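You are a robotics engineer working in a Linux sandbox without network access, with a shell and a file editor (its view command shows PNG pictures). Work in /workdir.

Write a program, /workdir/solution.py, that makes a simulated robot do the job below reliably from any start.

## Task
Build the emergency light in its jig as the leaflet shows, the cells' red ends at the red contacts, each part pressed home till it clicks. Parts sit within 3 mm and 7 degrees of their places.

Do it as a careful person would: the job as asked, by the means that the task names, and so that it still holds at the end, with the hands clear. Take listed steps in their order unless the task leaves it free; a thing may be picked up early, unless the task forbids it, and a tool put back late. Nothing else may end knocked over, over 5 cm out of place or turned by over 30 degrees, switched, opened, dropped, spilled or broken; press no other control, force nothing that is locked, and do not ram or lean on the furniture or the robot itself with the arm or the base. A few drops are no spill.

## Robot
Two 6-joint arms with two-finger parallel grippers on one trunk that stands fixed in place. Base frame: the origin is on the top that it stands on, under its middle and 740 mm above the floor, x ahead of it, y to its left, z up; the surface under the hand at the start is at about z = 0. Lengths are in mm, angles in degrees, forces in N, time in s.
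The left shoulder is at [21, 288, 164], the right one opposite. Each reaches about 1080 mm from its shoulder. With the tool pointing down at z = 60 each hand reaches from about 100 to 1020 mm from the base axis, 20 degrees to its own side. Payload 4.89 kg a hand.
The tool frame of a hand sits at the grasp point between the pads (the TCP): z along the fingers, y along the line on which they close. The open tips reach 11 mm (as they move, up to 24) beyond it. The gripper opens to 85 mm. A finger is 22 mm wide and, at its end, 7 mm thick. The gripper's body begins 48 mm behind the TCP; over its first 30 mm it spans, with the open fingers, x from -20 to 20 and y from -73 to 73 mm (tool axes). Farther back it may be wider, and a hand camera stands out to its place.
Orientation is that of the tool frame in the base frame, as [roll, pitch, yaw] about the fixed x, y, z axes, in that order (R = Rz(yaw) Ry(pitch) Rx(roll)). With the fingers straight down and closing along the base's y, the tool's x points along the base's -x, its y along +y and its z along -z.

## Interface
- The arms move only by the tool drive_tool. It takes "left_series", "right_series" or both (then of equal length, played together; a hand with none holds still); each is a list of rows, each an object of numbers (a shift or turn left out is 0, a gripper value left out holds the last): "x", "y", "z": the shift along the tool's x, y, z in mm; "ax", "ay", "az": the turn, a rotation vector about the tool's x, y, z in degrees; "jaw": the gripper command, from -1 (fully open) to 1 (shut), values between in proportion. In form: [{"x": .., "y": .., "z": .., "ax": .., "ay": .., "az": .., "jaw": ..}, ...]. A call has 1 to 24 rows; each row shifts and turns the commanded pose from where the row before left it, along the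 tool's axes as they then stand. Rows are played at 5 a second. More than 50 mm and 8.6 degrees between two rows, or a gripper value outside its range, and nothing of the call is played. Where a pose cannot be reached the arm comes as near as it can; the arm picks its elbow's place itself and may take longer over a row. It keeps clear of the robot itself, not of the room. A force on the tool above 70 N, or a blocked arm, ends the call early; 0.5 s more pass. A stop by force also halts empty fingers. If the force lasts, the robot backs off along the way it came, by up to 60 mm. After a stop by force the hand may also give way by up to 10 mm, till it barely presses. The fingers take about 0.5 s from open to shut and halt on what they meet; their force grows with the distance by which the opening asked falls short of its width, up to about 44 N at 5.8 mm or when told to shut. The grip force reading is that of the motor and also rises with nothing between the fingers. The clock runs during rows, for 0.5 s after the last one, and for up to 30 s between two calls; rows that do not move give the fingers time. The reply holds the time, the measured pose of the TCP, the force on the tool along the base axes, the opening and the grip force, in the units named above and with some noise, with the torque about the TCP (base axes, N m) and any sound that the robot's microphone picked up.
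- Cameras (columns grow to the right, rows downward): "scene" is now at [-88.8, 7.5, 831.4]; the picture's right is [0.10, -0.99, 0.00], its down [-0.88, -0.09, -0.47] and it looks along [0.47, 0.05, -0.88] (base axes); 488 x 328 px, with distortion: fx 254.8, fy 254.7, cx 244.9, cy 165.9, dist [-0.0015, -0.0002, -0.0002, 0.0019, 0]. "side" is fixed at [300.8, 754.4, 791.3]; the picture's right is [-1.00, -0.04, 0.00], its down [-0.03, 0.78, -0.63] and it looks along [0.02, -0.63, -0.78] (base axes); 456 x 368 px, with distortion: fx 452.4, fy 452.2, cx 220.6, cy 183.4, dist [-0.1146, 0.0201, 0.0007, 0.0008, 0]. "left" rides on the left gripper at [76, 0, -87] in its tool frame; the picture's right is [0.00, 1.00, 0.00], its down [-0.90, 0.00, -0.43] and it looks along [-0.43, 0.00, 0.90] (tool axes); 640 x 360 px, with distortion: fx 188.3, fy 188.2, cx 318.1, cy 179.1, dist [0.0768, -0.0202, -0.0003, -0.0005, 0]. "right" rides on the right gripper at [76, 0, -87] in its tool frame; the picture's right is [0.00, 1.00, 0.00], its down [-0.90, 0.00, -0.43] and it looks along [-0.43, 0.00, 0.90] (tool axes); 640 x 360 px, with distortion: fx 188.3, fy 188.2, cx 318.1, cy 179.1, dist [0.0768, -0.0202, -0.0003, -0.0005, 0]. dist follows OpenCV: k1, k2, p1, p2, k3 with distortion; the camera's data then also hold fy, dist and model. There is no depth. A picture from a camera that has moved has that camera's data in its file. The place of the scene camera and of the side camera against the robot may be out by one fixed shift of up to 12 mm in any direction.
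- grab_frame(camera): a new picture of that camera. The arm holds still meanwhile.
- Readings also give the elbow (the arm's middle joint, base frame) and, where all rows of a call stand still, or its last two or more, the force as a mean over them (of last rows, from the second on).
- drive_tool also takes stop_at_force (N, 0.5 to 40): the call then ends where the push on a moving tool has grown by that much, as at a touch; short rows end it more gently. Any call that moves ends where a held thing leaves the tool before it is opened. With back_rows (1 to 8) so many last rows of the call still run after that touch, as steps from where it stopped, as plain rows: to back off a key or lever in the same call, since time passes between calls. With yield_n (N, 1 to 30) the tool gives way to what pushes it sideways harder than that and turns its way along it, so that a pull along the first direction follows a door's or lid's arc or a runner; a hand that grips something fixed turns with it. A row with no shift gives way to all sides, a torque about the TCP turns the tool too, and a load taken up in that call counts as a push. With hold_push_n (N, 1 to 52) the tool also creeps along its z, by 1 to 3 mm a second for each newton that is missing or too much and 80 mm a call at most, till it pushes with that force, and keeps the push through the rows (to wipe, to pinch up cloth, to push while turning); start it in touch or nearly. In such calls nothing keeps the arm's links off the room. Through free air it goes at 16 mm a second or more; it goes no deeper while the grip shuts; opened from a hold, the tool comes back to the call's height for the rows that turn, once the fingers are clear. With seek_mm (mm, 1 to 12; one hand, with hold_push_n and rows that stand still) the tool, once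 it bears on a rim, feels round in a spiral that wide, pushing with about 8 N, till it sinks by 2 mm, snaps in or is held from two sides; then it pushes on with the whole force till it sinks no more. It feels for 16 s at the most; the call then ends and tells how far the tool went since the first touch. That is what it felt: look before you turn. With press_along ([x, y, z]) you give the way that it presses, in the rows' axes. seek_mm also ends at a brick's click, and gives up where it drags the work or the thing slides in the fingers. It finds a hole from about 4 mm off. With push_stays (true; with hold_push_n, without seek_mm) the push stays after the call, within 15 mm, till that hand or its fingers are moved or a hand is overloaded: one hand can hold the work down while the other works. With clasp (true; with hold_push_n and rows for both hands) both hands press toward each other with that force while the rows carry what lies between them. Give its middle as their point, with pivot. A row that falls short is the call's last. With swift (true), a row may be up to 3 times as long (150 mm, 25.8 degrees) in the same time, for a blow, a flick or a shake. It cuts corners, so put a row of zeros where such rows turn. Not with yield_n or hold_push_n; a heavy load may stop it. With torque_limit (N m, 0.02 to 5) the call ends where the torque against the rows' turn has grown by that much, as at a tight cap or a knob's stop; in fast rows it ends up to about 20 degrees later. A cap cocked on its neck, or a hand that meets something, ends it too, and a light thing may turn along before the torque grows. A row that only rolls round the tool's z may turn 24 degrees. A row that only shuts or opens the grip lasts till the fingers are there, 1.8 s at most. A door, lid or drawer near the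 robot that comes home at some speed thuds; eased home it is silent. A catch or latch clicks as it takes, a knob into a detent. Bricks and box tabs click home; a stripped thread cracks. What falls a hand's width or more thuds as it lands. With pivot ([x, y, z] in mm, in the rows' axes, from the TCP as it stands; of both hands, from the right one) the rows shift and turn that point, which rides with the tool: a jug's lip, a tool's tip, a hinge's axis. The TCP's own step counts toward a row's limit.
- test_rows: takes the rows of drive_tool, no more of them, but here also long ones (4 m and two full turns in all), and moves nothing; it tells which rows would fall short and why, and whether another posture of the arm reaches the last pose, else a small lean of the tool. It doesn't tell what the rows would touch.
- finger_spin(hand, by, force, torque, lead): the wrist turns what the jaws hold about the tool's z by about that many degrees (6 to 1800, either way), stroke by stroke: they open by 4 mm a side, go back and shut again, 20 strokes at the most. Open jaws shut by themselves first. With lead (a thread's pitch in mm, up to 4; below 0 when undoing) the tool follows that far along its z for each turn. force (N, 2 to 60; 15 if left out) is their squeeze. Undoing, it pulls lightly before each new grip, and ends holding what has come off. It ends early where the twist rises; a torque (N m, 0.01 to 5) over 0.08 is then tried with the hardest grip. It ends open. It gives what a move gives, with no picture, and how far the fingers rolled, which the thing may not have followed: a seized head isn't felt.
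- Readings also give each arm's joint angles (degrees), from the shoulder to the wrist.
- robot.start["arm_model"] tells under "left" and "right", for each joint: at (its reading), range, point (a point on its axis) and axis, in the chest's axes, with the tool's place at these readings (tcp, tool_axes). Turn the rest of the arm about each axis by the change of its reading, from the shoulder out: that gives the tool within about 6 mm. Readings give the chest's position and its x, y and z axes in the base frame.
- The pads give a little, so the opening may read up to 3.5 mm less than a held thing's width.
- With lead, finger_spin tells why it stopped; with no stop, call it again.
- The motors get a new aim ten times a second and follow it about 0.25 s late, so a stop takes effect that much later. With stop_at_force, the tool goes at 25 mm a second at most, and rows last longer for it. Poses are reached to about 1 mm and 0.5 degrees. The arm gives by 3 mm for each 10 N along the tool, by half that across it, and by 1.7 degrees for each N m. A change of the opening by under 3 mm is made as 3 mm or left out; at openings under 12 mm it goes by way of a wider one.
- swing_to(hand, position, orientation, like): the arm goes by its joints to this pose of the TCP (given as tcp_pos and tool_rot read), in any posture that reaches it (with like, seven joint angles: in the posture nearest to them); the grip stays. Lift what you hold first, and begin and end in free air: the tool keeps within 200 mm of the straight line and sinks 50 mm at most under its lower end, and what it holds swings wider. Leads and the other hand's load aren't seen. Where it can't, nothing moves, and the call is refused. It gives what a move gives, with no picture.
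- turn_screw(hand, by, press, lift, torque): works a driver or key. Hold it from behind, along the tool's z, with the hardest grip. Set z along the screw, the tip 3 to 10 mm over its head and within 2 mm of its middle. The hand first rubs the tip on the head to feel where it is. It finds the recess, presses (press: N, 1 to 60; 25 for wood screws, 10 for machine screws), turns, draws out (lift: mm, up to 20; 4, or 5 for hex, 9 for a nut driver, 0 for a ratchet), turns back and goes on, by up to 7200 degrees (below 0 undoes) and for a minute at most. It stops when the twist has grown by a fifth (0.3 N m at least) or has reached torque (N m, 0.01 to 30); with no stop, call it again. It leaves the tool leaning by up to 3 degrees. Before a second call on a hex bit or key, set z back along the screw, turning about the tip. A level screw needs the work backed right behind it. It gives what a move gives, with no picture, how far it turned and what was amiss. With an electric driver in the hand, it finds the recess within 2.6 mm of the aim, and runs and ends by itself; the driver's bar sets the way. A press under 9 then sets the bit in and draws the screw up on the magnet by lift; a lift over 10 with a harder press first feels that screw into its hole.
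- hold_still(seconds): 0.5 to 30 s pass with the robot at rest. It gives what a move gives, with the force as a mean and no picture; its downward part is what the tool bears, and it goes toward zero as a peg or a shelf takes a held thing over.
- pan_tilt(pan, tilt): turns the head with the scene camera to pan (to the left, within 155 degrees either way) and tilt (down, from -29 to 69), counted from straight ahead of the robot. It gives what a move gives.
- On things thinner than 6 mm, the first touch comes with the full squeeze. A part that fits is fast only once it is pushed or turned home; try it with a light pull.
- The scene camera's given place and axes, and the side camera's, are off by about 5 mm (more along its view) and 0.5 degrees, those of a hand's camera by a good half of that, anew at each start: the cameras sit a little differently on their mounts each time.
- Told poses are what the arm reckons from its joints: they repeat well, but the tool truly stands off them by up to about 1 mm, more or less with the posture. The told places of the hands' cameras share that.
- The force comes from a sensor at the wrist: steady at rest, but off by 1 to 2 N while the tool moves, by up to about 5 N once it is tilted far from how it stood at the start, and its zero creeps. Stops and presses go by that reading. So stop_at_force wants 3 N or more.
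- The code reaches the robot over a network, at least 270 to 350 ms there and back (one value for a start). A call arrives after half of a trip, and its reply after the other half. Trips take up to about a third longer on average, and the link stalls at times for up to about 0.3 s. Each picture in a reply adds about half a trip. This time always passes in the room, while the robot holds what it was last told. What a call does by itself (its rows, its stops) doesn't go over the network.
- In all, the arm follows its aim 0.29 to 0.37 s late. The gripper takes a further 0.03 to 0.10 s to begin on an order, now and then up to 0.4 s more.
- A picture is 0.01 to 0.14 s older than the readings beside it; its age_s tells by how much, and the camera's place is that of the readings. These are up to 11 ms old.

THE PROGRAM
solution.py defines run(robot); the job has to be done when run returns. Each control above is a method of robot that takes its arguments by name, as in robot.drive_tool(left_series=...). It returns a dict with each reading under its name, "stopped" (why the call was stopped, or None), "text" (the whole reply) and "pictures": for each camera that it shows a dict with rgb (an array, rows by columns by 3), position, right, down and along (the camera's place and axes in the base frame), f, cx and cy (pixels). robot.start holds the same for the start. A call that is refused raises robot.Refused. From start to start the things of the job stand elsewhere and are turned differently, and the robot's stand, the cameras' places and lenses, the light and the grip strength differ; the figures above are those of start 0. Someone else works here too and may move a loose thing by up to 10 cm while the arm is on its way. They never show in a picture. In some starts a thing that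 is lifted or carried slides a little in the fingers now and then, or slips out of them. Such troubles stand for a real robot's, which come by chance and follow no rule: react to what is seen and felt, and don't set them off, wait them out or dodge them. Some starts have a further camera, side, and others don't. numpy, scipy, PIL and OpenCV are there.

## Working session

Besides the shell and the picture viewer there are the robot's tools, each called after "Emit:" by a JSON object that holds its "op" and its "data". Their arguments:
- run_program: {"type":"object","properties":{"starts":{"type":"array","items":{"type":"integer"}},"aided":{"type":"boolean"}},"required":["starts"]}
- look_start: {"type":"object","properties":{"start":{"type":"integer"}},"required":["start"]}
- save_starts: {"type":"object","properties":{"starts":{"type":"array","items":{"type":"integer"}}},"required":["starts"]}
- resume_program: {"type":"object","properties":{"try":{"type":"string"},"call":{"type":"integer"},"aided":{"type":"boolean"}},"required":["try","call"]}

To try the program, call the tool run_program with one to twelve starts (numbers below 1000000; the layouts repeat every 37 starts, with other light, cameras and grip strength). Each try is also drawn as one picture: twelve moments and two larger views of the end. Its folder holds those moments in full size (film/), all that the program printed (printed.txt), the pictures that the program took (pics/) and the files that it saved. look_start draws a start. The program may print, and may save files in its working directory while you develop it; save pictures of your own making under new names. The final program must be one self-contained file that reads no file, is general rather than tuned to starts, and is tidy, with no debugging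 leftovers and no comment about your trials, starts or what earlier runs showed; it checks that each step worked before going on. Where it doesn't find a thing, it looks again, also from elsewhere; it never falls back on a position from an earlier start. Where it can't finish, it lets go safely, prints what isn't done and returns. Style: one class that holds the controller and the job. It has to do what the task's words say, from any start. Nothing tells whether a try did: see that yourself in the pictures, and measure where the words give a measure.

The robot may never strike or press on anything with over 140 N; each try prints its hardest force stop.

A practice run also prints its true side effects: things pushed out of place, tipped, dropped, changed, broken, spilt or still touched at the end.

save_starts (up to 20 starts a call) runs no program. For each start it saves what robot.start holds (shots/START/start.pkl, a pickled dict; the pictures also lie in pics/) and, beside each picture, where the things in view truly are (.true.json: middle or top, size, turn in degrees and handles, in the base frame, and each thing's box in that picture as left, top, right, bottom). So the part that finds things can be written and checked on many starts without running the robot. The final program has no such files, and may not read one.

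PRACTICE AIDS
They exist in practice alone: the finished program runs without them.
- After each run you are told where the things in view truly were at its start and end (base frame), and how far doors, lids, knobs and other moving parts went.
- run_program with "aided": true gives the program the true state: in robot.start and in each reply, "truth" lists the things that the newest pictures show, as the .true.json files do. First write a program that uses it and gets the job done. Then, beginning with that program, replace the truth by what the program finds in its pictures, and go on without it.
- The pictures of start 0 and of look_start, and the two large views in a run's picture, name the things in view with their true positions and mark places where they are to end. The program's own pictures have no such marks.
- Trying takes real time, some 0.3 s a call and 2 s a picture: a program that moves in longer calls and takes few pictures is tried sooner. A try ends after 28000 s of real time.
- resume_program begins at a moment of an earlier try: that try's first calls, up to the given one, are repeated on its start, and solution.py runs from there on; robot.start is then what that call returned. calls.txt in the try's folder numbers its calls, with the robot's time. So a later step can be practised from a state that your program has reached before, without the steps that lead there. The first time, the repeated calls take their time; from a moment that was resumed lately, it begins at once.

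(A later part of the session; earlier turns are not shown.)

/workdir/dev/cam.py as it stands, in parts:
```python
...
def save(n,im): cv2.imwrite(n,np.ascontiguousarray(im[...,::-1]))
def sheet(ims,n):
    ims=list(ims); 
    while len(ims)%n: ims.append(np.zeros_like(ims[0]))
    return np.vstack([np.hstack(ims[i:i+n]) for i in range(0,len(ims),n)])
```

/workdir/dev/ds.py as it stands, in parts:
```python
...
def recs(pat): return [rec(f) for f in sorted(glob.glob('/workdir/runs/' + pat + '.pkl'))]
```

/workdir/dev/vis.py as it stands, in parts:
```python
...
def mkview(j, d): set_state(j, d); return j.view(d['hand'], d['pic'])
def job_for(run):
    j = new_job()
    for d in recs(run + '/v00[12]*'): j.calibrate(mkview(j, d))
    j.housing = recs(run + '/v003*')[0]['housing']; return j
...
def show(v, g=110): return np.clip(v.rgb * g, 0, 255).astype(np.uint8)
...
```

```bash
cd /workdir/dev; cat src/e_plan.py src/f_job.py
```

```text
    # ---- Choosing grasps ----

    @staticmethod
    def outline(kind, T):
        """Small spheres over the faces of a part at pose T."""
        axes = [np.linspace(2 - s / 2, s / 2 - 2, int(min(s / 14 + 2, 14))) for s in kind.size[:2]]
        points = np.array(list(itertools.product(*axes, (2 - kind.size[2] / 2, kind.size[2] / 2 - 2))))
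        return np.c_[apply(T, points), np.full(len(points), 2.)]

    @staticmethod
    def standoff(T):
        """The pose from which the camera sees what the fingers will take at T."""
        return shifted(T @ pose(z=-34), UP * 8)

    @staticmethod
    def awkwardness(posture, body_gap):
        radius, roll = posture[1], abs(posture[5])
        return 4 * max(0., 26 - body_gap) + abs(radius - 420) / 15 + max(0., 240 - radius) + roll / 25 + max(0., roll - 155)

    def viewpoints(self, point, distance):
        """Hands and tool poses from which a hand camera sees a point from that far, easiest first."""
        boxes, found = self.obstacles(floor=HEADROOM), []
        turns = [pose(yaw=yaw, pitch=tilt) @ DOWN for yaw in range(-150, 181, 30) for tilt in (-12, 5, 20, 35, 50)]
        poses = [shifted(T, point - T[:3, :3] @ (LENS + SIGHT * distance)) for T in turns]
        for hand in HANDS:
            postures = np.array([self.posture(hand, T) for T in poses])
            room, body = self.clearance(hand, postures, self.width(hand), boxes, other=PARK[OTHER[hand]])
            far_side = max(0., SIDE[hand] * (point[1] - self.housing[1, 3]))
            found += [(self.awkwardness(posture, gap) + abs(posture[5]) / 10 + 200 * (1 + T[2, :3] @ SIGHT) + far_side / 5, hand, T)
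                      for T, posture, free, gap in zip(poses, postures, room, body) if free > 3 and gap > 5]
        return [way[1:] for way in sorted(found, key=lambda way: way[0])]

    def strain(self, hand, T, opening, boxes):
        """How awkward it is to bring the fingers to T and lift them again; None if they cannot."""
        poses = [T, self.line(T, self.standoff(T), 22.)[1], self.standoff(T), shifted(T, UP * 12), shifted(T, UP * 30)]
        postures = np.array([self.posture(hand, P) for P in poses])
        if not self.links(hand, postures)[2].all():
            return None
        room, body = self.clearance(hand, postures, opening, boxes, other=PARK[OTHER[hand]])
        if room.min() < 0 or body.min() < 0:
            return None
        return self.awkwardness(postures[0], body.min())

    def take_cost(self, hand, T, width, boxes):
        """The strain of a grasp at T and the widest opening that has room there, or None."""
        for spare, penalty in ((12, 0), (7, 12)):
            cost = self.strain(hand, T, width + spare, boxes)
            if cost is not None:
                return cost + penalty, width + spare

    def beside(self, thing):
        """The obstacles to a grasp of this thing: all but itself and the rest that a cell may lie on."""
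        under = [t for t in self.things if t.name == 'rest' and thing.name == 'cell' and thing.pose[2, 3] > 10]
        return self.obstacles([thing, *under])

    def seatings(self, name, seat):
        """For each hand and each of the two fitting grasps, the easiest way to hold a part in its seat."""
        kind, ways = KINDS[name], {}
        boxes = self.obstacles([t for t in self.things if t.seated], housing=False)
        for hand, flip, turn in itertools.product(HANDS, (0, 180), (0, 180)[:len(kind.turns)]):
            target = seat @ pose(yaw=turn)
            cost = self.strain(hand, self.housing @ target @ pose(yaw=flip) @ kind.grip, kind.width + 8, boxes)
            if cost is not None and cost < ways.get((hand, flip), (np.inf,))[0]:
                ways[hand, flip] = cost, target
        return ways

    def fittings(self, name, at, boxes, seatings):
        """Plans that take a part from the pose `at` straight into its seat, easiest first."""
        kind, plans = KINDS[name], []
        for (hand, flip), (cost, target) in seatings.items():
            grip = pose(yaw=flip) @ kind.grip
            for turn in (t for t in kind.turns if t < 180):
                T = at @ pose(yaw=turn) @ grip
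                take = self.take_cost(hand, T, kind.width, boxes) if T[2, 2] < -.4 else None
                if take:
                    plans.append(Record(hand=hand, turn=turn, grip=grip, width=kind.width, opening=take[1], target=target,
                                        final=True, cost=cost + take[0], key=(hand, flip, turn)))
        return sorted(plans, key=lambda plan: plan.cost)

    def holds(self, thing):
        """Grasps that can lift a thing from where it lies, easiest first."""
        kind, boxes, holds = KINDS[thing.name], self.beside(thing), []
        middle, size = apply(thing.pose, kind.handle[0]), kind.handle[1]
        axes = thing.pose[:3, :3].T
        bottom = middle[2] - size[np.argmax(abs(axes[:, 2]))] / 2
        level = [i for i in range(3) if abs(axes[i, 2]) < .3]
        for i, j in itertools.permutations(level, 2):
            spins = kind.turns if len(kind.turns) > 2 and 2 not in level else (0, 180)
            slides = [s for s in (0, 40, -40, 80, -80, 115, -115) if s == 0 or abs(s) < size[j] / 2 - 20]
            if size[i] > (45 if thing.name == 'cell' else 60) or (len(spins) > 2 and i > j):
                continue
            for hand, spin, slide, tilt in itertools.product(HANDS, spins, slides, (0, 20, -20, 38, -38, 55)):
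                yaw, lean = np.degrees(np.arctan2(axes[i, 1], axes[i, 0])) - 90 + spin, 11 * np.sin(np.radians(tilt))
                tips = np.r_[(middle + axes[j] * slide)[:2], bottom + 1.8 + abs(lean)] + pose(yaw=yaw)[:3, 0] * -lean
                T = grasp(tips, yaw, size[i], tilt)
                take = self.take_cost(hand, T, size[i], boxes)
                if take:
                    holds.append(Record(hand=hand, turn=0, grip=inv(thing.pose) @ T, width=size[i], opening=take[1], final=False,
                                        cost=take[0] + abs(tilt) / 3 + abs(slide) / 4, key=(hand, i, spin, slide, tilt)))
        return sorted(holds, key=lambda hold: hold.cost)

    def free_spots(self, thing):
        """Clear places on the bench to put a thing down, the handiest first."""
        spots = np.array([(x, y, 6, 0) for x in range(170, 600, 30) for y in range(-450, 481, 30)], float)
        room = self.box_gaps(spots, self.obstacles([thing]))[:, :-1].min(1)
        size = np.sort(KINDS[thing.name].size)
        cost = (norm(spots[:, :2] - thing.pose[:2, 3], axis=1) + norm(spots[:, :2] - self.housing[:2, 3], axis=1)
                - 5 * np.minimum(room, 75))
        return [spots[i, :2] for i in np.argsort(cost) if room[i] > size[1] / 2 + 22
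                and all(norm(spots[i, :2] - self.base[hand][:2]) > 250 for hand in HANDS)]

    def transfers(self, thing, seatings):
        """Plans that put a part down in the clear, turned so that a fitting grasp is easy."""
        kind, boxes, holds = KINDS[thing.name], self.obstacles([thing]), self.holds(thing)
        for spot in self.free_spots(thing)[:120:2] if holds else ():
            plans = []
            for yaw in range(0, 360, 30):
                target = pose(*spot, 0, yaw) @ kind.rests[0]
                if self.box_gaps(self.outline(kind, target), boxes)[:, :-1].min() < 15:
                    continue
                onward = self.fittings(thing.name, target, boxes, seatings)[:1]
                easy = onward and onward[0].cost < 36 and onward[0].opening > kind.width + 8
                for hold in [hold for hold in holds if hold.key not in thing.failed][:8] if easy else ():
                    cost = self.strain(hold.hand, target @ hold.grip, hold.opening, boxes)
                    if cost is not None and cost < 50:
                        cost += hold.cost + onward[0].cost + 10 * (hold.hand != onward[0].hand)
                        plans.append(Record(**{**vars(hold), 'target': target, 'cost': cost}))
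            yield from sorted(plans, key=lambda plan: plan.cost)

    def plans(self, thing, seat):
        """The ways to get a part on toward its seat that have not failed yet, in the order of preference."""
        seatings = self.seatings(thing.name, seat)
        direct = self.fittings(thing.name, thing.pose, self.beside(thing), seatings)
        easy, hard = [p for p in direct if p.cost < 60], [p for p in direct if p.cost >= 60]
        for plan in itertools.chain(easy, self.transfers(thing, seatings), hard):
            if plan.key not in thing.failed:
                yield plan

    # ---- Handling the parts ----

    def take(self, thing, plan):
        """Looks at a part from just short of the grasp, takes it and lifts it. False if the arm cannot get there."""
        hand, grip = plan.hand, pose(yaw=plan.turn) @ plan.grip
        self.park(OTHER[hand])
        if not self.travel(hand, self.standoff(thing.pose @ grip), plan.opening, [thing.pose @ grip]):
            return False
        self.locate(thing, hand)
        self.seize(thing, hand, thing.pose @ grip, inv(plan.grip), plan.width, plan.opening)
        return True

    def seize(self, thing, hand, T, held, width, opening):
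        """Closes the fingers on a part at tool pose T, where it lies in the hand as `held` says, and lifts it."""
        if not (self.move(hand, T @ pose(z=-16), 12.) and self.move(hand, T, 4., stop_at_force=6.)):
            raise self.Setback(f'the fingers met something beside the {thing.name}')
        miss = (inv(T) @ self.tcp(hand))[:3, 3]
        if not -4.5 < self.grip(hand, 0) - width < 2.5:
            self.grip(hand, opening)
            raise self.Setback(f'the fingers did not close on the {thing.name}')
        held = pose(x=-miss[0], z=-miss[2]) @ held
        self.load = Record(hand=hand, thing=thing, held=held, width=self.width(hand), spheres=self.outline(KINDS[thing.name], held))
        self.move(hand, shifted(self.tcp(hand), UP * 28), 10.)
        self.check_hold()

    def check_hold(self):
        load = self.load
        load.thing.pose = self.tcp(load.hand) @ load.held
        if self.width(load.hand) < load.width - 5:
            self.load = None
            raise self.Setback(f'the {load.thing.name} has slipped out of the fingers')

    def lower(self, hand, T, above):
        """Lowers the hand onto pose T till it touches, and tells how far over T it has stopped."""
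        self.move(hand, shifted(T, UP * above), 10.)
        self.move(hand, shifted(T, UP * -4), 2.5, stop_at_force=4.)
        return self.tcp(hand)[2, 3] - T[2, 3]

    def bear_down(self, hand, limit):
        """Pushes straight down, harder step by step, till the part clicks or the force nears the limit, then eases off."""
        start, rest, depth = self.tcp(hand), self.reading[hand + '_force'][2], 0.
        while not self.clicked and depth < 24:
            step = min(6., (limit - self.reading[hand + '_force'][2] + rest) / STIFFNESS)
            if step < 1.2:
                break
            depth += step
            if not self.drive(hand, self.rows(self.line(start, shifted(start, UP * -step), 3.)) + [STILL]):
                return
        sunk = start[2, 3] - self.tcp(hand)[2, 3]
        if depth - sunk > 1.5:
            self.drive(hand, self.rows([start, shifted(start, UP * (depth - sunk - 1))]))

    def release(self, spare=6.):
        load, self.load = self.load, None
        load.thing.pose, load.thing.failed = self.tcp(load.hand) @ load.held, set()
        self.grip(load.hand, load.width + spare)
        self.back_off(load.hand)

    def back_off(self, hand):
        T = self.tcp(hand)
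        self.drive(hand, self.rows(self.line(T, T @ pose(z=-12), 12.) + self.line(T @ pose(z=-12), self.standoff(T), 14.)[1:]) + [STILL])

    def carry(self, target, height):
        """Carries the held part to a height over a pose, and sees how it lies in the fingers there."""
        hand, T = self.load.hand, target @ inv(self.load.held)
        arrived = self.travel(hand, shifted(T, UP * height), then=[T])
        self.check_hold()
        return arrived

    def put_down(self, target):
        """Sets the held part down on the bench. False if the arm cannot get there."""
        hand, thing = self.load.hand, self.load.thing
        if not self.carry(target, 30):
            return False
        self.sight_load()
        gap = self.lower(hand, target @ inv(self.load.held), 9)
        self.check_hold()
        if gap > 6:
            self.move(hand, shifted(self.tcp(hand), UP * 25))
            return False
        self.release(9.)
        thing.pose = shifted(thing.pose, UP * (target[2, 3] - thing.pose[2, 3]))
        return True

    def set_aside(self):
        """Puts the held part down on the nearest free spot that the arm can reach."""
        load = self.load
        kind, boxes = KINDS[load.thing.name], self.obstacles([load.thing])
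        for spot, rest in itertools.product(self.free_spots(load.thing)[:60:3], kind.rests):
            targets = [pose(*spot, 0, yaw) @ rest for yaw in range(0, 360, 30)]
            costs = [(self.strain(load.hand, T @ inv(load.held), load.width + 9, boxes), T) for T in targets
                     if self.box_gaps(self.outline(kind, T), boxes)[:, :-1].min() > 12]
            costs = [(cost, T) for cost, T in costs if cost is not None]
            if costs and self.put_down(min(costs, key=lambda way: way[0])[1]):
                return
        raise self.Setback(f'there is no place to put the {load.thing.name} down')

    def fit_in(self, seat):
        """Brings the held part into the guides of its seat, pushes it as far as the fingers may and lets go."""
        hand, thing = self.load.hand, self.load.thing
        kind = KINDS[thing.name]
        if not self.carry(self.housing @ seat, kind.hover):
            raise self.Setback(f'the {hand} hand finds no way to the seat of the {thing.name}')
        for _ in range(3):
            self.sight_load(seat)
            home = self.housing @ seat @ inv(self.load.held)
            self.clicked = False
            gap = self.lower(hand, home, kind.mouth + 4)
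            self.check_hold()
            if gap < kind.mouth and kind.force:
                self.bear_down(hand, kind.force)
                gap = self.tcp(hand)[2, 3] - home[2, 3]
            if self.clicked or gap < kind.caught:
                thing.hold = Record(hand=hand, held=self.load.held, width=self.load.width)
                return self.release()
            self.move(hand, shifted(home, UP * kind.hover), 10.)
        raise self.Setback(f'the {thing.name} does not enter its seat')

    def press(self, thing, seat):
        """Presses a part home with the shut fingertips, and tells how far it then stands over its seat."""
        kind, gaps = KINDS[thing.name], []
        boxes = self.obstacles([t for t in self.things if t.seated or t is thing], housing=False)
        for point in kind.push:
            ways = [(hand, grasp(apply(self.housing @ seat, point), yaw, 0)) for hand in HANDS for yaw in (0, 180)]
            ways = [(self.strain(hand, T, 0, boxes), hand, T) for hand, T in ways]
            ways = [(cost + 30 * (hand != thing.hold.hand), hand, T) for cost, hand, T in ways if cost is not None]
            for _, hand, T in sorted(ways, key=lambda way: way[0]):
                self.park(OTHER[hand])
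                if self.travel(hand, shifted(T, UP * 32), 0., [T]):
                    break
            else:
                raise self.Setback(f'no hand can press the {thing.name}')
            if -3.5 < self.lower(hand, T, kind.caught + 5) < kind.caught + 1:
                self.bear_down(hand, 56. if kind.clicks else 20.)
            gaps.append(self.tcp(hand)[2, 3] - T[2, 3])
            self.back_off(hand)
        return hand, max(gaps, key=abs)

    def take_out(self, thing, at):
        """Lifts a part that would not go home out of its guides, as it was brought in, and sets it aside."""
        hold = thing.hold
        T = at @ inv(hold.held)
        self.park(OTHER[hold.hand])
        if self.travel(hold.hand, self.standoff(T), hold.width + 7, [T]):
            self.seize(thing, hold.hand, T, hold.held, hold.width, hold.width + 7)
            self.set_aside()

    # ---- The job ----

    def bring(self, thing, seat):
        """Gets a part into the guides of its seat, by way of free spots where need be, and returns its pose there."""
        for _ in range(5):
            self.inspect(thing)
            for plan in itertools.islice(self.plans(thing, seat), 16):
                thing.failed.add(plan.key)
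                if self.take(thing, plan):
                    break
            else:
                thing.failed.clear()
                raise self.Setback(f'no hand can take the {thing.name}')
            if plan.final:
                self.fit_in(plan.target)
                return plan.target
            if not self.put_down(plan.target):
                self.set_aside()
        raise self.Setback(f'the {thing.name} does not come to lie as needed')

    def install(self, thing, seat):
        """Fits one part and makes sure that it is home."""
        kind = KINDS[thing.name]
        seat = self.bring(thing, seat)
        hand, home = thing.hold.hand, self.clicked
        if not home:
            hand, gap = self.press(thing, seat)
            home = self.clicked or abs(gap) < (.8 if kind.clicks else 2.)
            if not home and -2 < gap < kind.mouth:
                self.take_out(thing, shifted(self.housing @ seat, UP * gap))
        if not (home and self.confirm(thing, seat, hand)):
            raise self.Setback(f'the {thing.name} is not home')
        thing.pose, thing.seated = self.housing @ seat, True

    def recover(self):
        """Frees the hands after a setback and gets them off the bench."""
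        if self.load and self.width(self.load.hand) < self.load.width - 5:
            self.load.thing.pose = self.tcp(self.load.hand) @ self.load.held
            self.load = None
        for hand in HANDS:
            if self.tcp(hand)[2, 3] < 62:
                if self.load:
                    self.move(hand, shifted(self.tcp(hand), UP * 25), 10.)
                else:
                    self.back_off(hand)
        if self.load:
            self.set_aside()

    def step(self, name, seat):
        """Carries out one step of the leaflet, with new attempts after setbacks."""
        for _ in range(ATTEMPTS):
            try:
                self.recover()
                thing = self.choose(name, apply(self.housing, seat[:3, 3]))
                thing.attempts += 1
                return self.install(thing, seat)
            except self.Setback as setback:
                print(f'Trying again: {setback}.')
        raise self.Setback(f'the {name} could not be fitted')

    def retire(self):
        """Leaves the hands empty and clear of the work."""
        for action in (self.recover, *(lambda hand=hand: self.park(hand) for hand in HANDS)):
            try:
                action()
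            except (self.Setback, self.robot.Refused) as trouble:
                print(f'While clearing the hands: {trouble}.')

    def run(self):
        left = list(STEPS)
        try:
            self.survey()
            while left:
                self.step(left[0][0], pose(*left[0][1]))
                left.pop(0)
            print('The emergency light is built.')
        except (self.Setback, self.robot.Refused) as trouble:
            print(f'Stopped: {trouble}. Not fitted: {", ".join(name for name, _ in left)}.')
        self.retire()
```

```bash
cd /workdir/dev; cat aided.py vis.py ds.py cam.py offline.py truth.py
```

```text
import pickle, time, traceback
def from_truth(t):
    n = t['name']; c = t['centre']; yaw = t['yaw']
    for key, name in [('grommet', 'grommet'), ('board', 'board'), ('red fuse', 'fuse'), ('terminal', 'terminal'), ('green cell', 'cell'), ('strip', 'strip'), ('cap', 'cap'), ('dome', 'dome'), ('cover', 'cover'), ('rest', 'rest'), ('stand', 'stand'), ('housing', 'housing'), ('leaflet', 'leaflet')]:
        if key in n: break
    else: return None, None
    if name in ('housing', 'leaflet'): return name, pose(c[0], c[1], 0, yaw + 90)
    if name == 'grommet' and t['tilt'] > 45: return name, pose(c[0], c[1], c[2], yaw + 90) @ pose(roll=90)
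    if name == 'fuse' and t['tilt'] > 45: return name, pose(c[0], c[1], c[2], yaw + 270) @ pose(roll=90)
    z = c[2] if abs(c[2] - KINDS[name].size[2] / 2) > 1 else KINDS[name].size[2] / 2
    return name, pose(c[0], c[1], z, yaw + 90, -t['tilt'] if name == 'cell' else 0)


class Aided(Job):
    n = 0
    def note(s, *a):
        with open('log.txt', 'a') as f: print(f"{s.reading['clock']:6.1f}", *a, file=f)
    def drive(s, hand, rows, **o):
        ok = super().drive(hand, rows, **o); r = s.reading
        extra = [l for l in r['text'].split('\n') if not l.startswith(('left_', 'right_', 'chest', 'head', 'clock', 'left joints', 'right joints', 'hardest'))]
        s.note('   ', hand[0], len(rows), r[hand + '_tcp_pos'], r[hand + '_tool_rot'], 'F', r[hand + '_force'], 'w', r[hand + '_gripper_width'], *[e[:200] for e in extra])
        return ok
    def snap(s, hand, tag, thing=None, seat=None):
        r = s.robot.grab_frame(camera=hand); s.n += 1
        pic = dict(r['pictures'][hand]); pic['png'] = cv2.imencode('.png', pic.pop('rgb'))[1]
        load = s.load and dict(hand=s.load.hand, held=s.load.held, name=s.load.thing.name)
        pickle.dump(dict(pic=pic, truth=r['truth'], hand=hand, tag=tag, tcp={k: s.tcp(k) for k in HANDS}, width={k: s.width(k) for k in HANDS}, base=s.base, load=load, seat=seat,
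                         thing=thing and (thing.name, thing.pose), things=[(t.name, t.pose, t.seated) for t in s.things], housing=s.housing), open(f'v{s.n:03d}_{tag}_{thing.name if thing else ""}.pkl', 'wb'))
        s.seen = [(*from_truth(t), t) for t in r['truth']]; s.note('look', s.n, tag)
        return s.seen
    def absorb(s):
        for name, T, t in s.seen:
            if name == 'housing': s.housing = T
            elif name == 'leaflet': s.leaflet = T
        for name in KINDS:
            seen = [T for n, T, t in s.seen if n == name]; mine = [t for t in s.things if t.name == name]
            pairs = sorted(((norm(t.pose[:3, 3] - T[:3, 3]), i, j) for i, t in enumerate(mine) for j, T in enumerate(seen)))
            ui, uj = set(), set(); need = {'cell': 3, 'grommet': 2, 'dome': 2}.get(name, 1)
            for d, i, j in pairs:
                if i in ui or j in uj or (d > 8 and len(mine) < need): continue
                ui.add(i); uj.add(j)
                if not mine[i].seated and not (s.load and s.load.thing is mine[i]):
                    if d > 4: s.note('MOVED', name, np.round(mine[i].pose[:3, 3]), np.round(seen[j][:3, 3])); mine[i].failed = set()
                    T = seen[j]
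                    if name in ('cap', 'dome'): T = shifted(mine[i].pose, T[:3, 3] - mine[i].pose[:3, 3])
                    elif name not in ('cell', 'grommet', 'fuse') and T[:3, 0] @ mine[i].pose[:3, 0] < 0: T = T @ pose(yaw=180)
                    mine[i].pose = T
            for j, T in enumerate(seen):
                if j not in uj: s.things.append(Record(name=name, pose=T, seated=False, failed=set(), attempts=0))
    def aim(s, point, distance, opening=None):
        for hand, T in s.viewpoints(np.array(point, float), distance)[:8]:
            s.park(OTHER[hand])
            if s.travel(hand, T, opening): return hand
    def survey(s):
        s.walls = [(pose(900), (1000, 4000, 560))]
        s.seen = [(*from_truth(t), t) for t in s.robot.start['truth']]; s.absorb()
        for hand in HANDS: s.park(hand)
        for hand in HANDS: s.snap(hand, 'park'); s.absorb()
        if s.housing is None:
            stand = [t for t in s.things if t.name == 'stand'][0].pose; s.housing = pose(stand[0, 3] + 5, stand[1, 3] - 330)
        s.walls = [(s.housing @ pose(490), (200, 4000, 4000)), (s.housing @ pose(0, -700), (4000, 200, 4000))]
        for i, (x, y) in enumerate(((450, 300), (240, 350), (130, 130), (440, 30), (450, -300), (240, -350), (130, -130))):
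            hand = s.aim((x, y, 0), 300, (85, 0, 40, 85, 85, 0, 40)[i])
            if hand: s.snap(hand, 'survey'); s.absorb()
            else: print('no view', x, y)
        for y in (-90, 90):
            hand = s.aim(apply(s.housing, (0, y, 24)), 200, 85)
            if hand: s.snap(hand, 'housing'); s.absorb()
    def choose(s, name, place):
        things = [t for t in s.things if t.name == name and not t.seated]
        if not things: raise s.Setback('no ' + name)
        return min(things, key=lambda t: (t.attempts, norm(t.pose[:3, 3] - place)))
    def inspect(s, thing):
        hand = s.aim(thing.pose[:3, 3] * [1, 1, 2], 260 if thing.name in ('strip', 'cover') else 160)
        if not hand: print('no view of', thing.name, np.round(thing.pose[:3, 3])); return
        s.snap(hand, 'inspect', thing); s.absorb()
    def locate(s, thing, hand):
        before = thing.pose
        s.snap(hand, 'standoff', thing); s.absorb()
        if norm(before[:3, 3] - thing.pose[:3, 3]) > 8: raise s.Setback(f'the {thing.name} has moved')
    def sight_load(s, seat=None):
        L = s.load; s.snap(L.hand, 'hover' if seat is not None else 'aside', L.thing, seat); s.absorb()
        P = s.tcp(L.hand) @ L.held
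        c = [(np.array(t['centre']), t) for n, T, t in s.seen if n == L.thing.name]
        if not c: return
        c, t = min(c, key=lambda c: norm(c[0] - P[:3, 3]))
        d = s.tcp(L.hand)[:3, :3].T @ (c - P[:3, 3]); s.note('in hand', L.thing.name, np.round(d, 1), t['yaw'], t['tilt'])
        if norm(d) > 2: print('slide', L.thing.name, np.round(d, 1), t['yaw'], t['tilt']); L.held = pose(d[0], 0, d[2]) @ L.held
    def confirm(s, thing, seat, hand):
        s.snap(hand, 'done', thing, seat); P = s.housing @ seat
        c = [(np.array(t['centre']), t) for n, T, t in s.seen if n == thing.name]
        if not c: return True
        c, t = min(c, key=lambda c: norm(c[0] - P[:3, 3])); s.note('DONE', thing.name, np.round(c - P[:3, 3], 1), t['yaw'], t['tilt'], s.clicked)
        return norm(c - P[:3, 3]) < 3
    def take(s, thing, plan):
        ok = super().take(thing, plan); s.note('TAKE', thing.name, plan.key, plan.final, round(plan.cost), ok); return ok


def run(robot):
    job = Aided(robot); job.run(); job.note('cpu', time.process_time())
import pickle, glob, sys, time
exec(''.join(open(f'/workdir/dev/src/{n}.py').read() + '\n' for n in ['a_head', 'b_models', 'b_kinds', 'c_motion', 'd_vision', 'e_plan']))
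import cam
from ds import rec, recs
exec(open('/workdir/dev/aided.py').read().split('class Aided')[0])
def set_state(j, d):
    j.reading = {}
    for h in HANDS:
        T = d['tcp'][h]; j.reading[h + '_tcp_pos'] = T[:3, 3]; j.reading[h + '_tool_rot'] = list(Rotation.from_matrix(T[:3, :3]).as_euler('xyz', degrees=True)); j.reading[h + '_gripper_width'] = d['width'][h]
    j.base = d['base']
def new_job(): return Job(Record(start=pickle.load(open('/workdir/shots/0/start.pkl', 'rb'))))
def mkview(j, d): set_state(j, d); return j.view(d['hand'], d['pic'])
def job_for(run):
    j = new_job()
    for d in recs(run + '/v00[12]*'): j.calibrate(mkview(j, d))
    j.housing = recs(run + '/v003*')[0]['housing']; return j
def euler(T): return np.round(np.r_[T[:3, 3], Rotation.from_matrix(T[:3, :3]).as_euler('xyz', degrees=True)[::-1]], 2)
def show(v, g=110): return np.clip(v.rgb * g, 0, 255).astype(np.uint8)
def overlay(j, v, shape, T, half=(33, 33), k=6, at=None, g=110):
    c = j.project(v, T[:3, 3] if at is None else at)[0]; M = np.array([[k, 0, -k * (c[0] - half[0])], [0, k, -k * (c[1] - half[1])]], float)
    im = cv2.warpAffine(show(v, g), M, (2 * half[0] * k, 2 * half[1] * k), flags=cv2.INTER_CUBIC)
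    if shape is not None:
        P = j.contour(v, shape, T)[0]
        for u in j.project(v, P)[0] @ M[:, :2].T + M[:, 2]: cv2.circle(im, tuple(np.int32(u * 16)), 14, (255, 0, 255), -1, cv2.LINE_AA, 4)
    return im
def ortho(j, v, T, half, res=.15, z=0, g=110):
    a, b = np.arange(half[0], -half[0], -res), np.arange(half[1], -half[1], -res); U, V = np.meshgrid(a, b, indexing='ij')
    m = j.project(v, apply(T, np.dstack([U, V, 0 * U + z])))[0].astype(np.float32); im = cv2.remap(show(v, g), m[..., 0], m[..., 1], cv2.INTER_CUBIC)
    for x in range(-160, 161, 5):
        r = int(round((half[0] - x) / res)); c = int(round((half[1] - x) / res)); L = 10 if x % 10 == 0 else 5
        if 0 <= r < len(a): im[r, :L] = im[r, -L:] = (255, 255, 0) if x else (255, 0, 0)
        if 0 <= c < len(b): im[:L, c] = im[-L:, c] = (255, 255, 0) if x else (255, 0, 0)
    return im
import pickle, glob, cv2, numpy as np
def rec(f):
    d = pickle.load(open(f, 'rb')); p = d['pic']; p['rgb'] = cv2.imdecode(p.pop('png'), 1); d['file'] = f; return d
def recs(pat): return [rec(f) for f in sorted(glob.glob('/workdir/runs/' + pat + '.pkl'))]
import numpy as np, cv2, pickle
def K(p): return np.array([[p['f'],0,p['cx']],[0,p.get('fy',p['f']),p['cy']],[0,0,1.]])
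def axes(p):
    A=np.array([p['right'],p['down'],p['along']],float); u,_,v=np.linalg.svd(A); return u@v
def proj(p,P):
    P=np.asarray(P,float); q=(P-p['position'])@axes(p).T; x=q[...,0]/q[...,2]; y=q[...,1]/q[...,2]
    k1,k2,p1,p2,k3=p['dist']; r=x*x+y*y; g=1+k1*r+k2*r*r+k3*r**3
    return np.stack([p['cx']+p['f']*(x*g+2*p1*x*y+p2*(r+2*x*x)), p['cy']+p['fy']*(y*g+p1*(r+2*y*y)+2*p2*x*y)],-1)
def ray(p,uv):
    uv=np.asarray(uv,float).reshape(-1,1,2)
    n=cv2.undistortPointsIter(uv,K(p),np.array(p['dist']),None,None,(3,50,1e-8)).reshape(-1,2)
    d=np.c_[n,np.ones(len(n))]@axes(p); return d/np.linalg.norm(d,axis=1)[:,None]
def on_z(p,uv,z):
    d=ray(p,uv); return p['position']+d*((z-p['position'][2])/d[:,2])[:,None]
def ortho(p,c,z,half,res=0.2,yaw=0):
    # rows: +x up ; columns: -y to the right (as the robot sees it)
    a=np.arange(-half[0],half[0],res)+res/2; b=np.arange(-half[1],half[1],res)+res/2
    U,V=np.meshgrid(-a,-b,indexing='ij'); cs,sn=np.cos(np.radians(yaw)),np.sin(np.radians(yaw))
    P=np.stack([c[0]+cs*U-sn*V,c[1]+sn*U+cs*V,np.full_like(U,z)],-1); m=proj(p,P).astype(np.float32)
    return cv2.remap(p['rgb'],m[...,0],m[...,1],cv2.INTER_CUBIC)
def load(n): return pickle.load(open(n,'rb'))[0]
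def zoom(p,P,half=40,k=6,g=1.5):
    u,v=proj(p,P); M=np.array([[k,0,-k*(u-half)],[0,k,-k*(v-half)]],float)
    return np.clip(cv2.warpAffine(p['rgb'],M,(2*half*k,2*half*k),flags=cv2.INTER_CUBIC)*float(g),0,255).astype(np.uint8)
def save(n,im): cv2.imwrite(n,np.ascontiguousarray(im[...,::-1]))
def sheet(ims,n):
    ims=list(ims); 
    while len(ims)%n: ims.append(np.zeros_like(ims[0]))
    return np.vstack([np.hstack(ims[i:i+n]) for i in range(0,len(ims),n)])
import sys,pickle,time
exec(''.join(open(f'src/{n}.py').read() for n in ['a_head','b_kinds','c_motion','e_plan'])+'\n\n'+open('stub.py').read())
from truth import things
def world(s,rng):
    st=pickle.load(open(f'../shots/{s}/start.pkl','rb')); j=Job(Record(start=st))
    for h in HANDS: st[h+'_tcp_pos']=PARK[h][:3,3]; st[h+'_tool_rot']=[180,0,180]
    for t in things(s):
        n,T=from_truth(t)
        if n=='housing': j.housing=T
        elif n=='leaflet': j.leaflet=T
        else: j.things.append(Record(name=n,pose=T,seated=False,failed=set()))
    if j.housing is None:
        st_=[t for t in j.things if t.name=='stand']
        j.housing=pose(st_[0].pose[0,3]+5,st_[0].pose[1,3]-330) if st_ else pose(300,70)
    if not any(t.name=='stand' for t in j.things): j.things.append(Record(name='stand',pose=j.housing@pose(-5,330,6),seated=False))
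    j.walls=wall_boxes(j.housing[0,3]+390,j.housing[1,3]-600)
    return j
if __name__=='__main__':
  for s in map(int,sys.argv[1:]):
    j=world(s,None); out=[]; t0=time.time()
    for name,seat in STEPS:
        c=[t for t in j.things if t.name==name and not t.seated]
        if not c: out.append(name+':-'); continue
        th=min(c,key=lambda t:norm(t.pose[:3,3]-apply(j.housing,seat))); txt=name[:4]+':'
        for k in range(3):
            for n,p in enumerate(j.plans(th,pose(*seat))):
                T=th.pose@pose(yaw=p.turn)@p.grip; G=(j.housing@p.target if p.final else p.target)@p.grip
                r1=next(j.routes(p.hand,PARK[p.hand],j.standoff(T),p.opening),None)
                r2=next(j.routes(p.hand,shifted(T,UP*25),shifted(G,UP*(38 if name=='cover' and p.final else 25)),p.width,j.outline(KINDS[name],inv(p.grip)),[th]),None)
                if r1 and r2: break
                txt+='x' if not r1 else 'y'
                if not r1: th.failed.add(p.key)
                if n>15: p=None; break
            else: p=None
            if p is None: txt+='FAIL'+str(np.round(th.pose[:2,3])); break
            txt+=f'{p.hand[0]}{p.cost:.0f}'+('' if p.final else f'(t{p.key[4]})>')
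            if p.final: break
            th.pose=p.target; th.failed=set()
        th.pose=j.housing@pose(*seat); th.seated=True; out.append(txt)
    print(s,' '.join(out),f'{time.time()-t0:.0f}s',flush=True)
import json,numpy as np
def things(s):
    out=[]
    for c in ['scene','side','left','right']:
        for x in json.load(open(f'/workdir/shots/{s%37}/pics/000_{c}.true.json'))['things']:
            if not any(o['name']==x['name'] and o['centre']==x['centre'] for o in out): out.append(x)
    return out
```

```bash
cd /workdir/dev; export OMP_NUM_THREADS=1; ls ../runs/018_start0/*.pkl | xargs -n1 basename | tr '\n' ' '; echo; ls ../runs/018_start6/*.pkl | xargs -n1 basename | tr '\n' ' '; echo; ls ../runs/018_start25/*.pkl | xargs -n1 basename | tr '\n' ' '
cat > /tmp/x.py <<'E'
exec(open('vis.py').read())
j=job_for('018_start0')
ds=recs('018_start0/v00[1-6]*')
cam.save('../pics/a.png', cam.sheet([show(mkview(j,d)) for d in ds],2))
E
python3 - < /tmp/x.py
```

```text
v001_park_.pkl v002_park_.pkl v003_survey_.pkl v004_survey_.pkl v005_survey_.pkl v006_survey_.pkl v007_survey_.pkl v008_survey_.pkl v009_survey_.pkl v010_housing_.pkl v011_housing_.pkl v012_inspect_grommet.pkl v013_standoff_grommet.pkl v014_aside_grommet.pkl v015_inspect_grommet.pkl v016_standoff_grommet.pkl v017_hover_grommet.pkl v018_done_grommet.pkl v019_inspect_grommet.pkl v020_standoff_grommet.pkl v021_aside_grommet.pkl v022_inspect_grommet.pkl v023_standoff_grommet.pkl v024_hover_grommet.pkl v025_done_grommet.pkl v026_inspect_board.pkl v027_standoff_board.pkl v028_inspect_board.pkl v029_standoff_board.pkl v030_inspect_board.pkl v031_standoff_board.pkl v032_hover_board.pkl v033_done_board.pkl v034_inspect_fuse.pkl v035_standoff_fuse.pkl v036_aside_fuse.pkl v037_inspect_fuse.pkl v038_standoff_fuse.pkl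 v039_hover_fuse.pkl v040_done_fuse.pkl v041_inspect_terminal.pkl v042_standoff_terminal.pkl v043_hover_terminal.pkl v044_done_terminal.pkl v045_inspect_cell.pkl v046_standoff_cell.pkl v047_hover_cell.pkl v048_done_cell.pkl v049_inspect_cell.pkl v050_standoff_cell.pkl v051_hover_cell.pkl v052_done_cell.pkl v053_inspect_cell.pkl v054_standoff_cell.pkl v055_hover_cell.pkl v056_done_cell.pkl v057_inspect_strip.pkl v058_standoff_strip.pkl v059_hover_strip.pkl v060_hover_strip.pkl v061_done_strip.pkl v062_inspect_cap.pkl v063_standoff_cap.pkl v064_hover_cap.pkl v065_done_cap.pkl v066_inspect_dome.pkl v067_standoff_dome.pkl v068_hover_dome.pkl v069_done_dome.pkl v070_inspect_dome.pkl v071_standoff_dome.pkl v072_aside_dome.pkl v073_inspect_dome.pkl v074_standoff_dome.pkl v075_hover_dome.pkl v076_done_dome.pkl v077_inspect_cover.pkl v078_standoff_cover.pkl v079_hover_cover.pkl v080_done_cover.pkl 
v001_park_.pkl v002_park_.pkl v003_survey_.pkl v004_survey_.pkl v005_survey_.pkl v006_survey_.pkl v007_survey_.pkl v008_survey_.pkl v009_survey_.pkl v010_housing_.pkl v011_housing_.pkl v012_inspect_grommet.pkl v013_standoff_grommet.pkl v014_aside_grommet.pkl v015_inspect_grommet.pkl v016_standoff_grommet.pkl v017_hover_grommet.pkl v018_done_grommet.pkl v019_standoff_grommet.pkl 
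v001_park_.pkl v002_park_.pkl v003_survey_.pkl v004_survey_.pkl v005_survey_.pkl v006_survey_.pkl v007_survey_.pkl v008_survey_.pkl v009_survey_.pkl v010_housing_.pkl v011_housing_.pkl v012_inspect_grommet.pkl v013_standoff_grommet.pkl v014_inspect_grommet.pkl v015_standoff_grommet.pkl v016_aside_grommet.pkl v017_inspect_grommet.pkl v018_standoff_grommet.pkl v019_hover_grommet.pkl v020_aside_grommet.pkl v021_inspect_grommet.pkl v022_inspect_grommet.pkl v023_standoff_grommet.pkl v024_hover_grommet.pkl v025_done_grommet.pkl v026_inspect_grommet.pkl v027_inspect_grommet.pkl v028_inspect_grommet.pkl v029_inspect_grommet.pkl v030_inspect_grommet.pkl v031_inspect_grommet.pkl v032_inspect_grommet.pkl 
```

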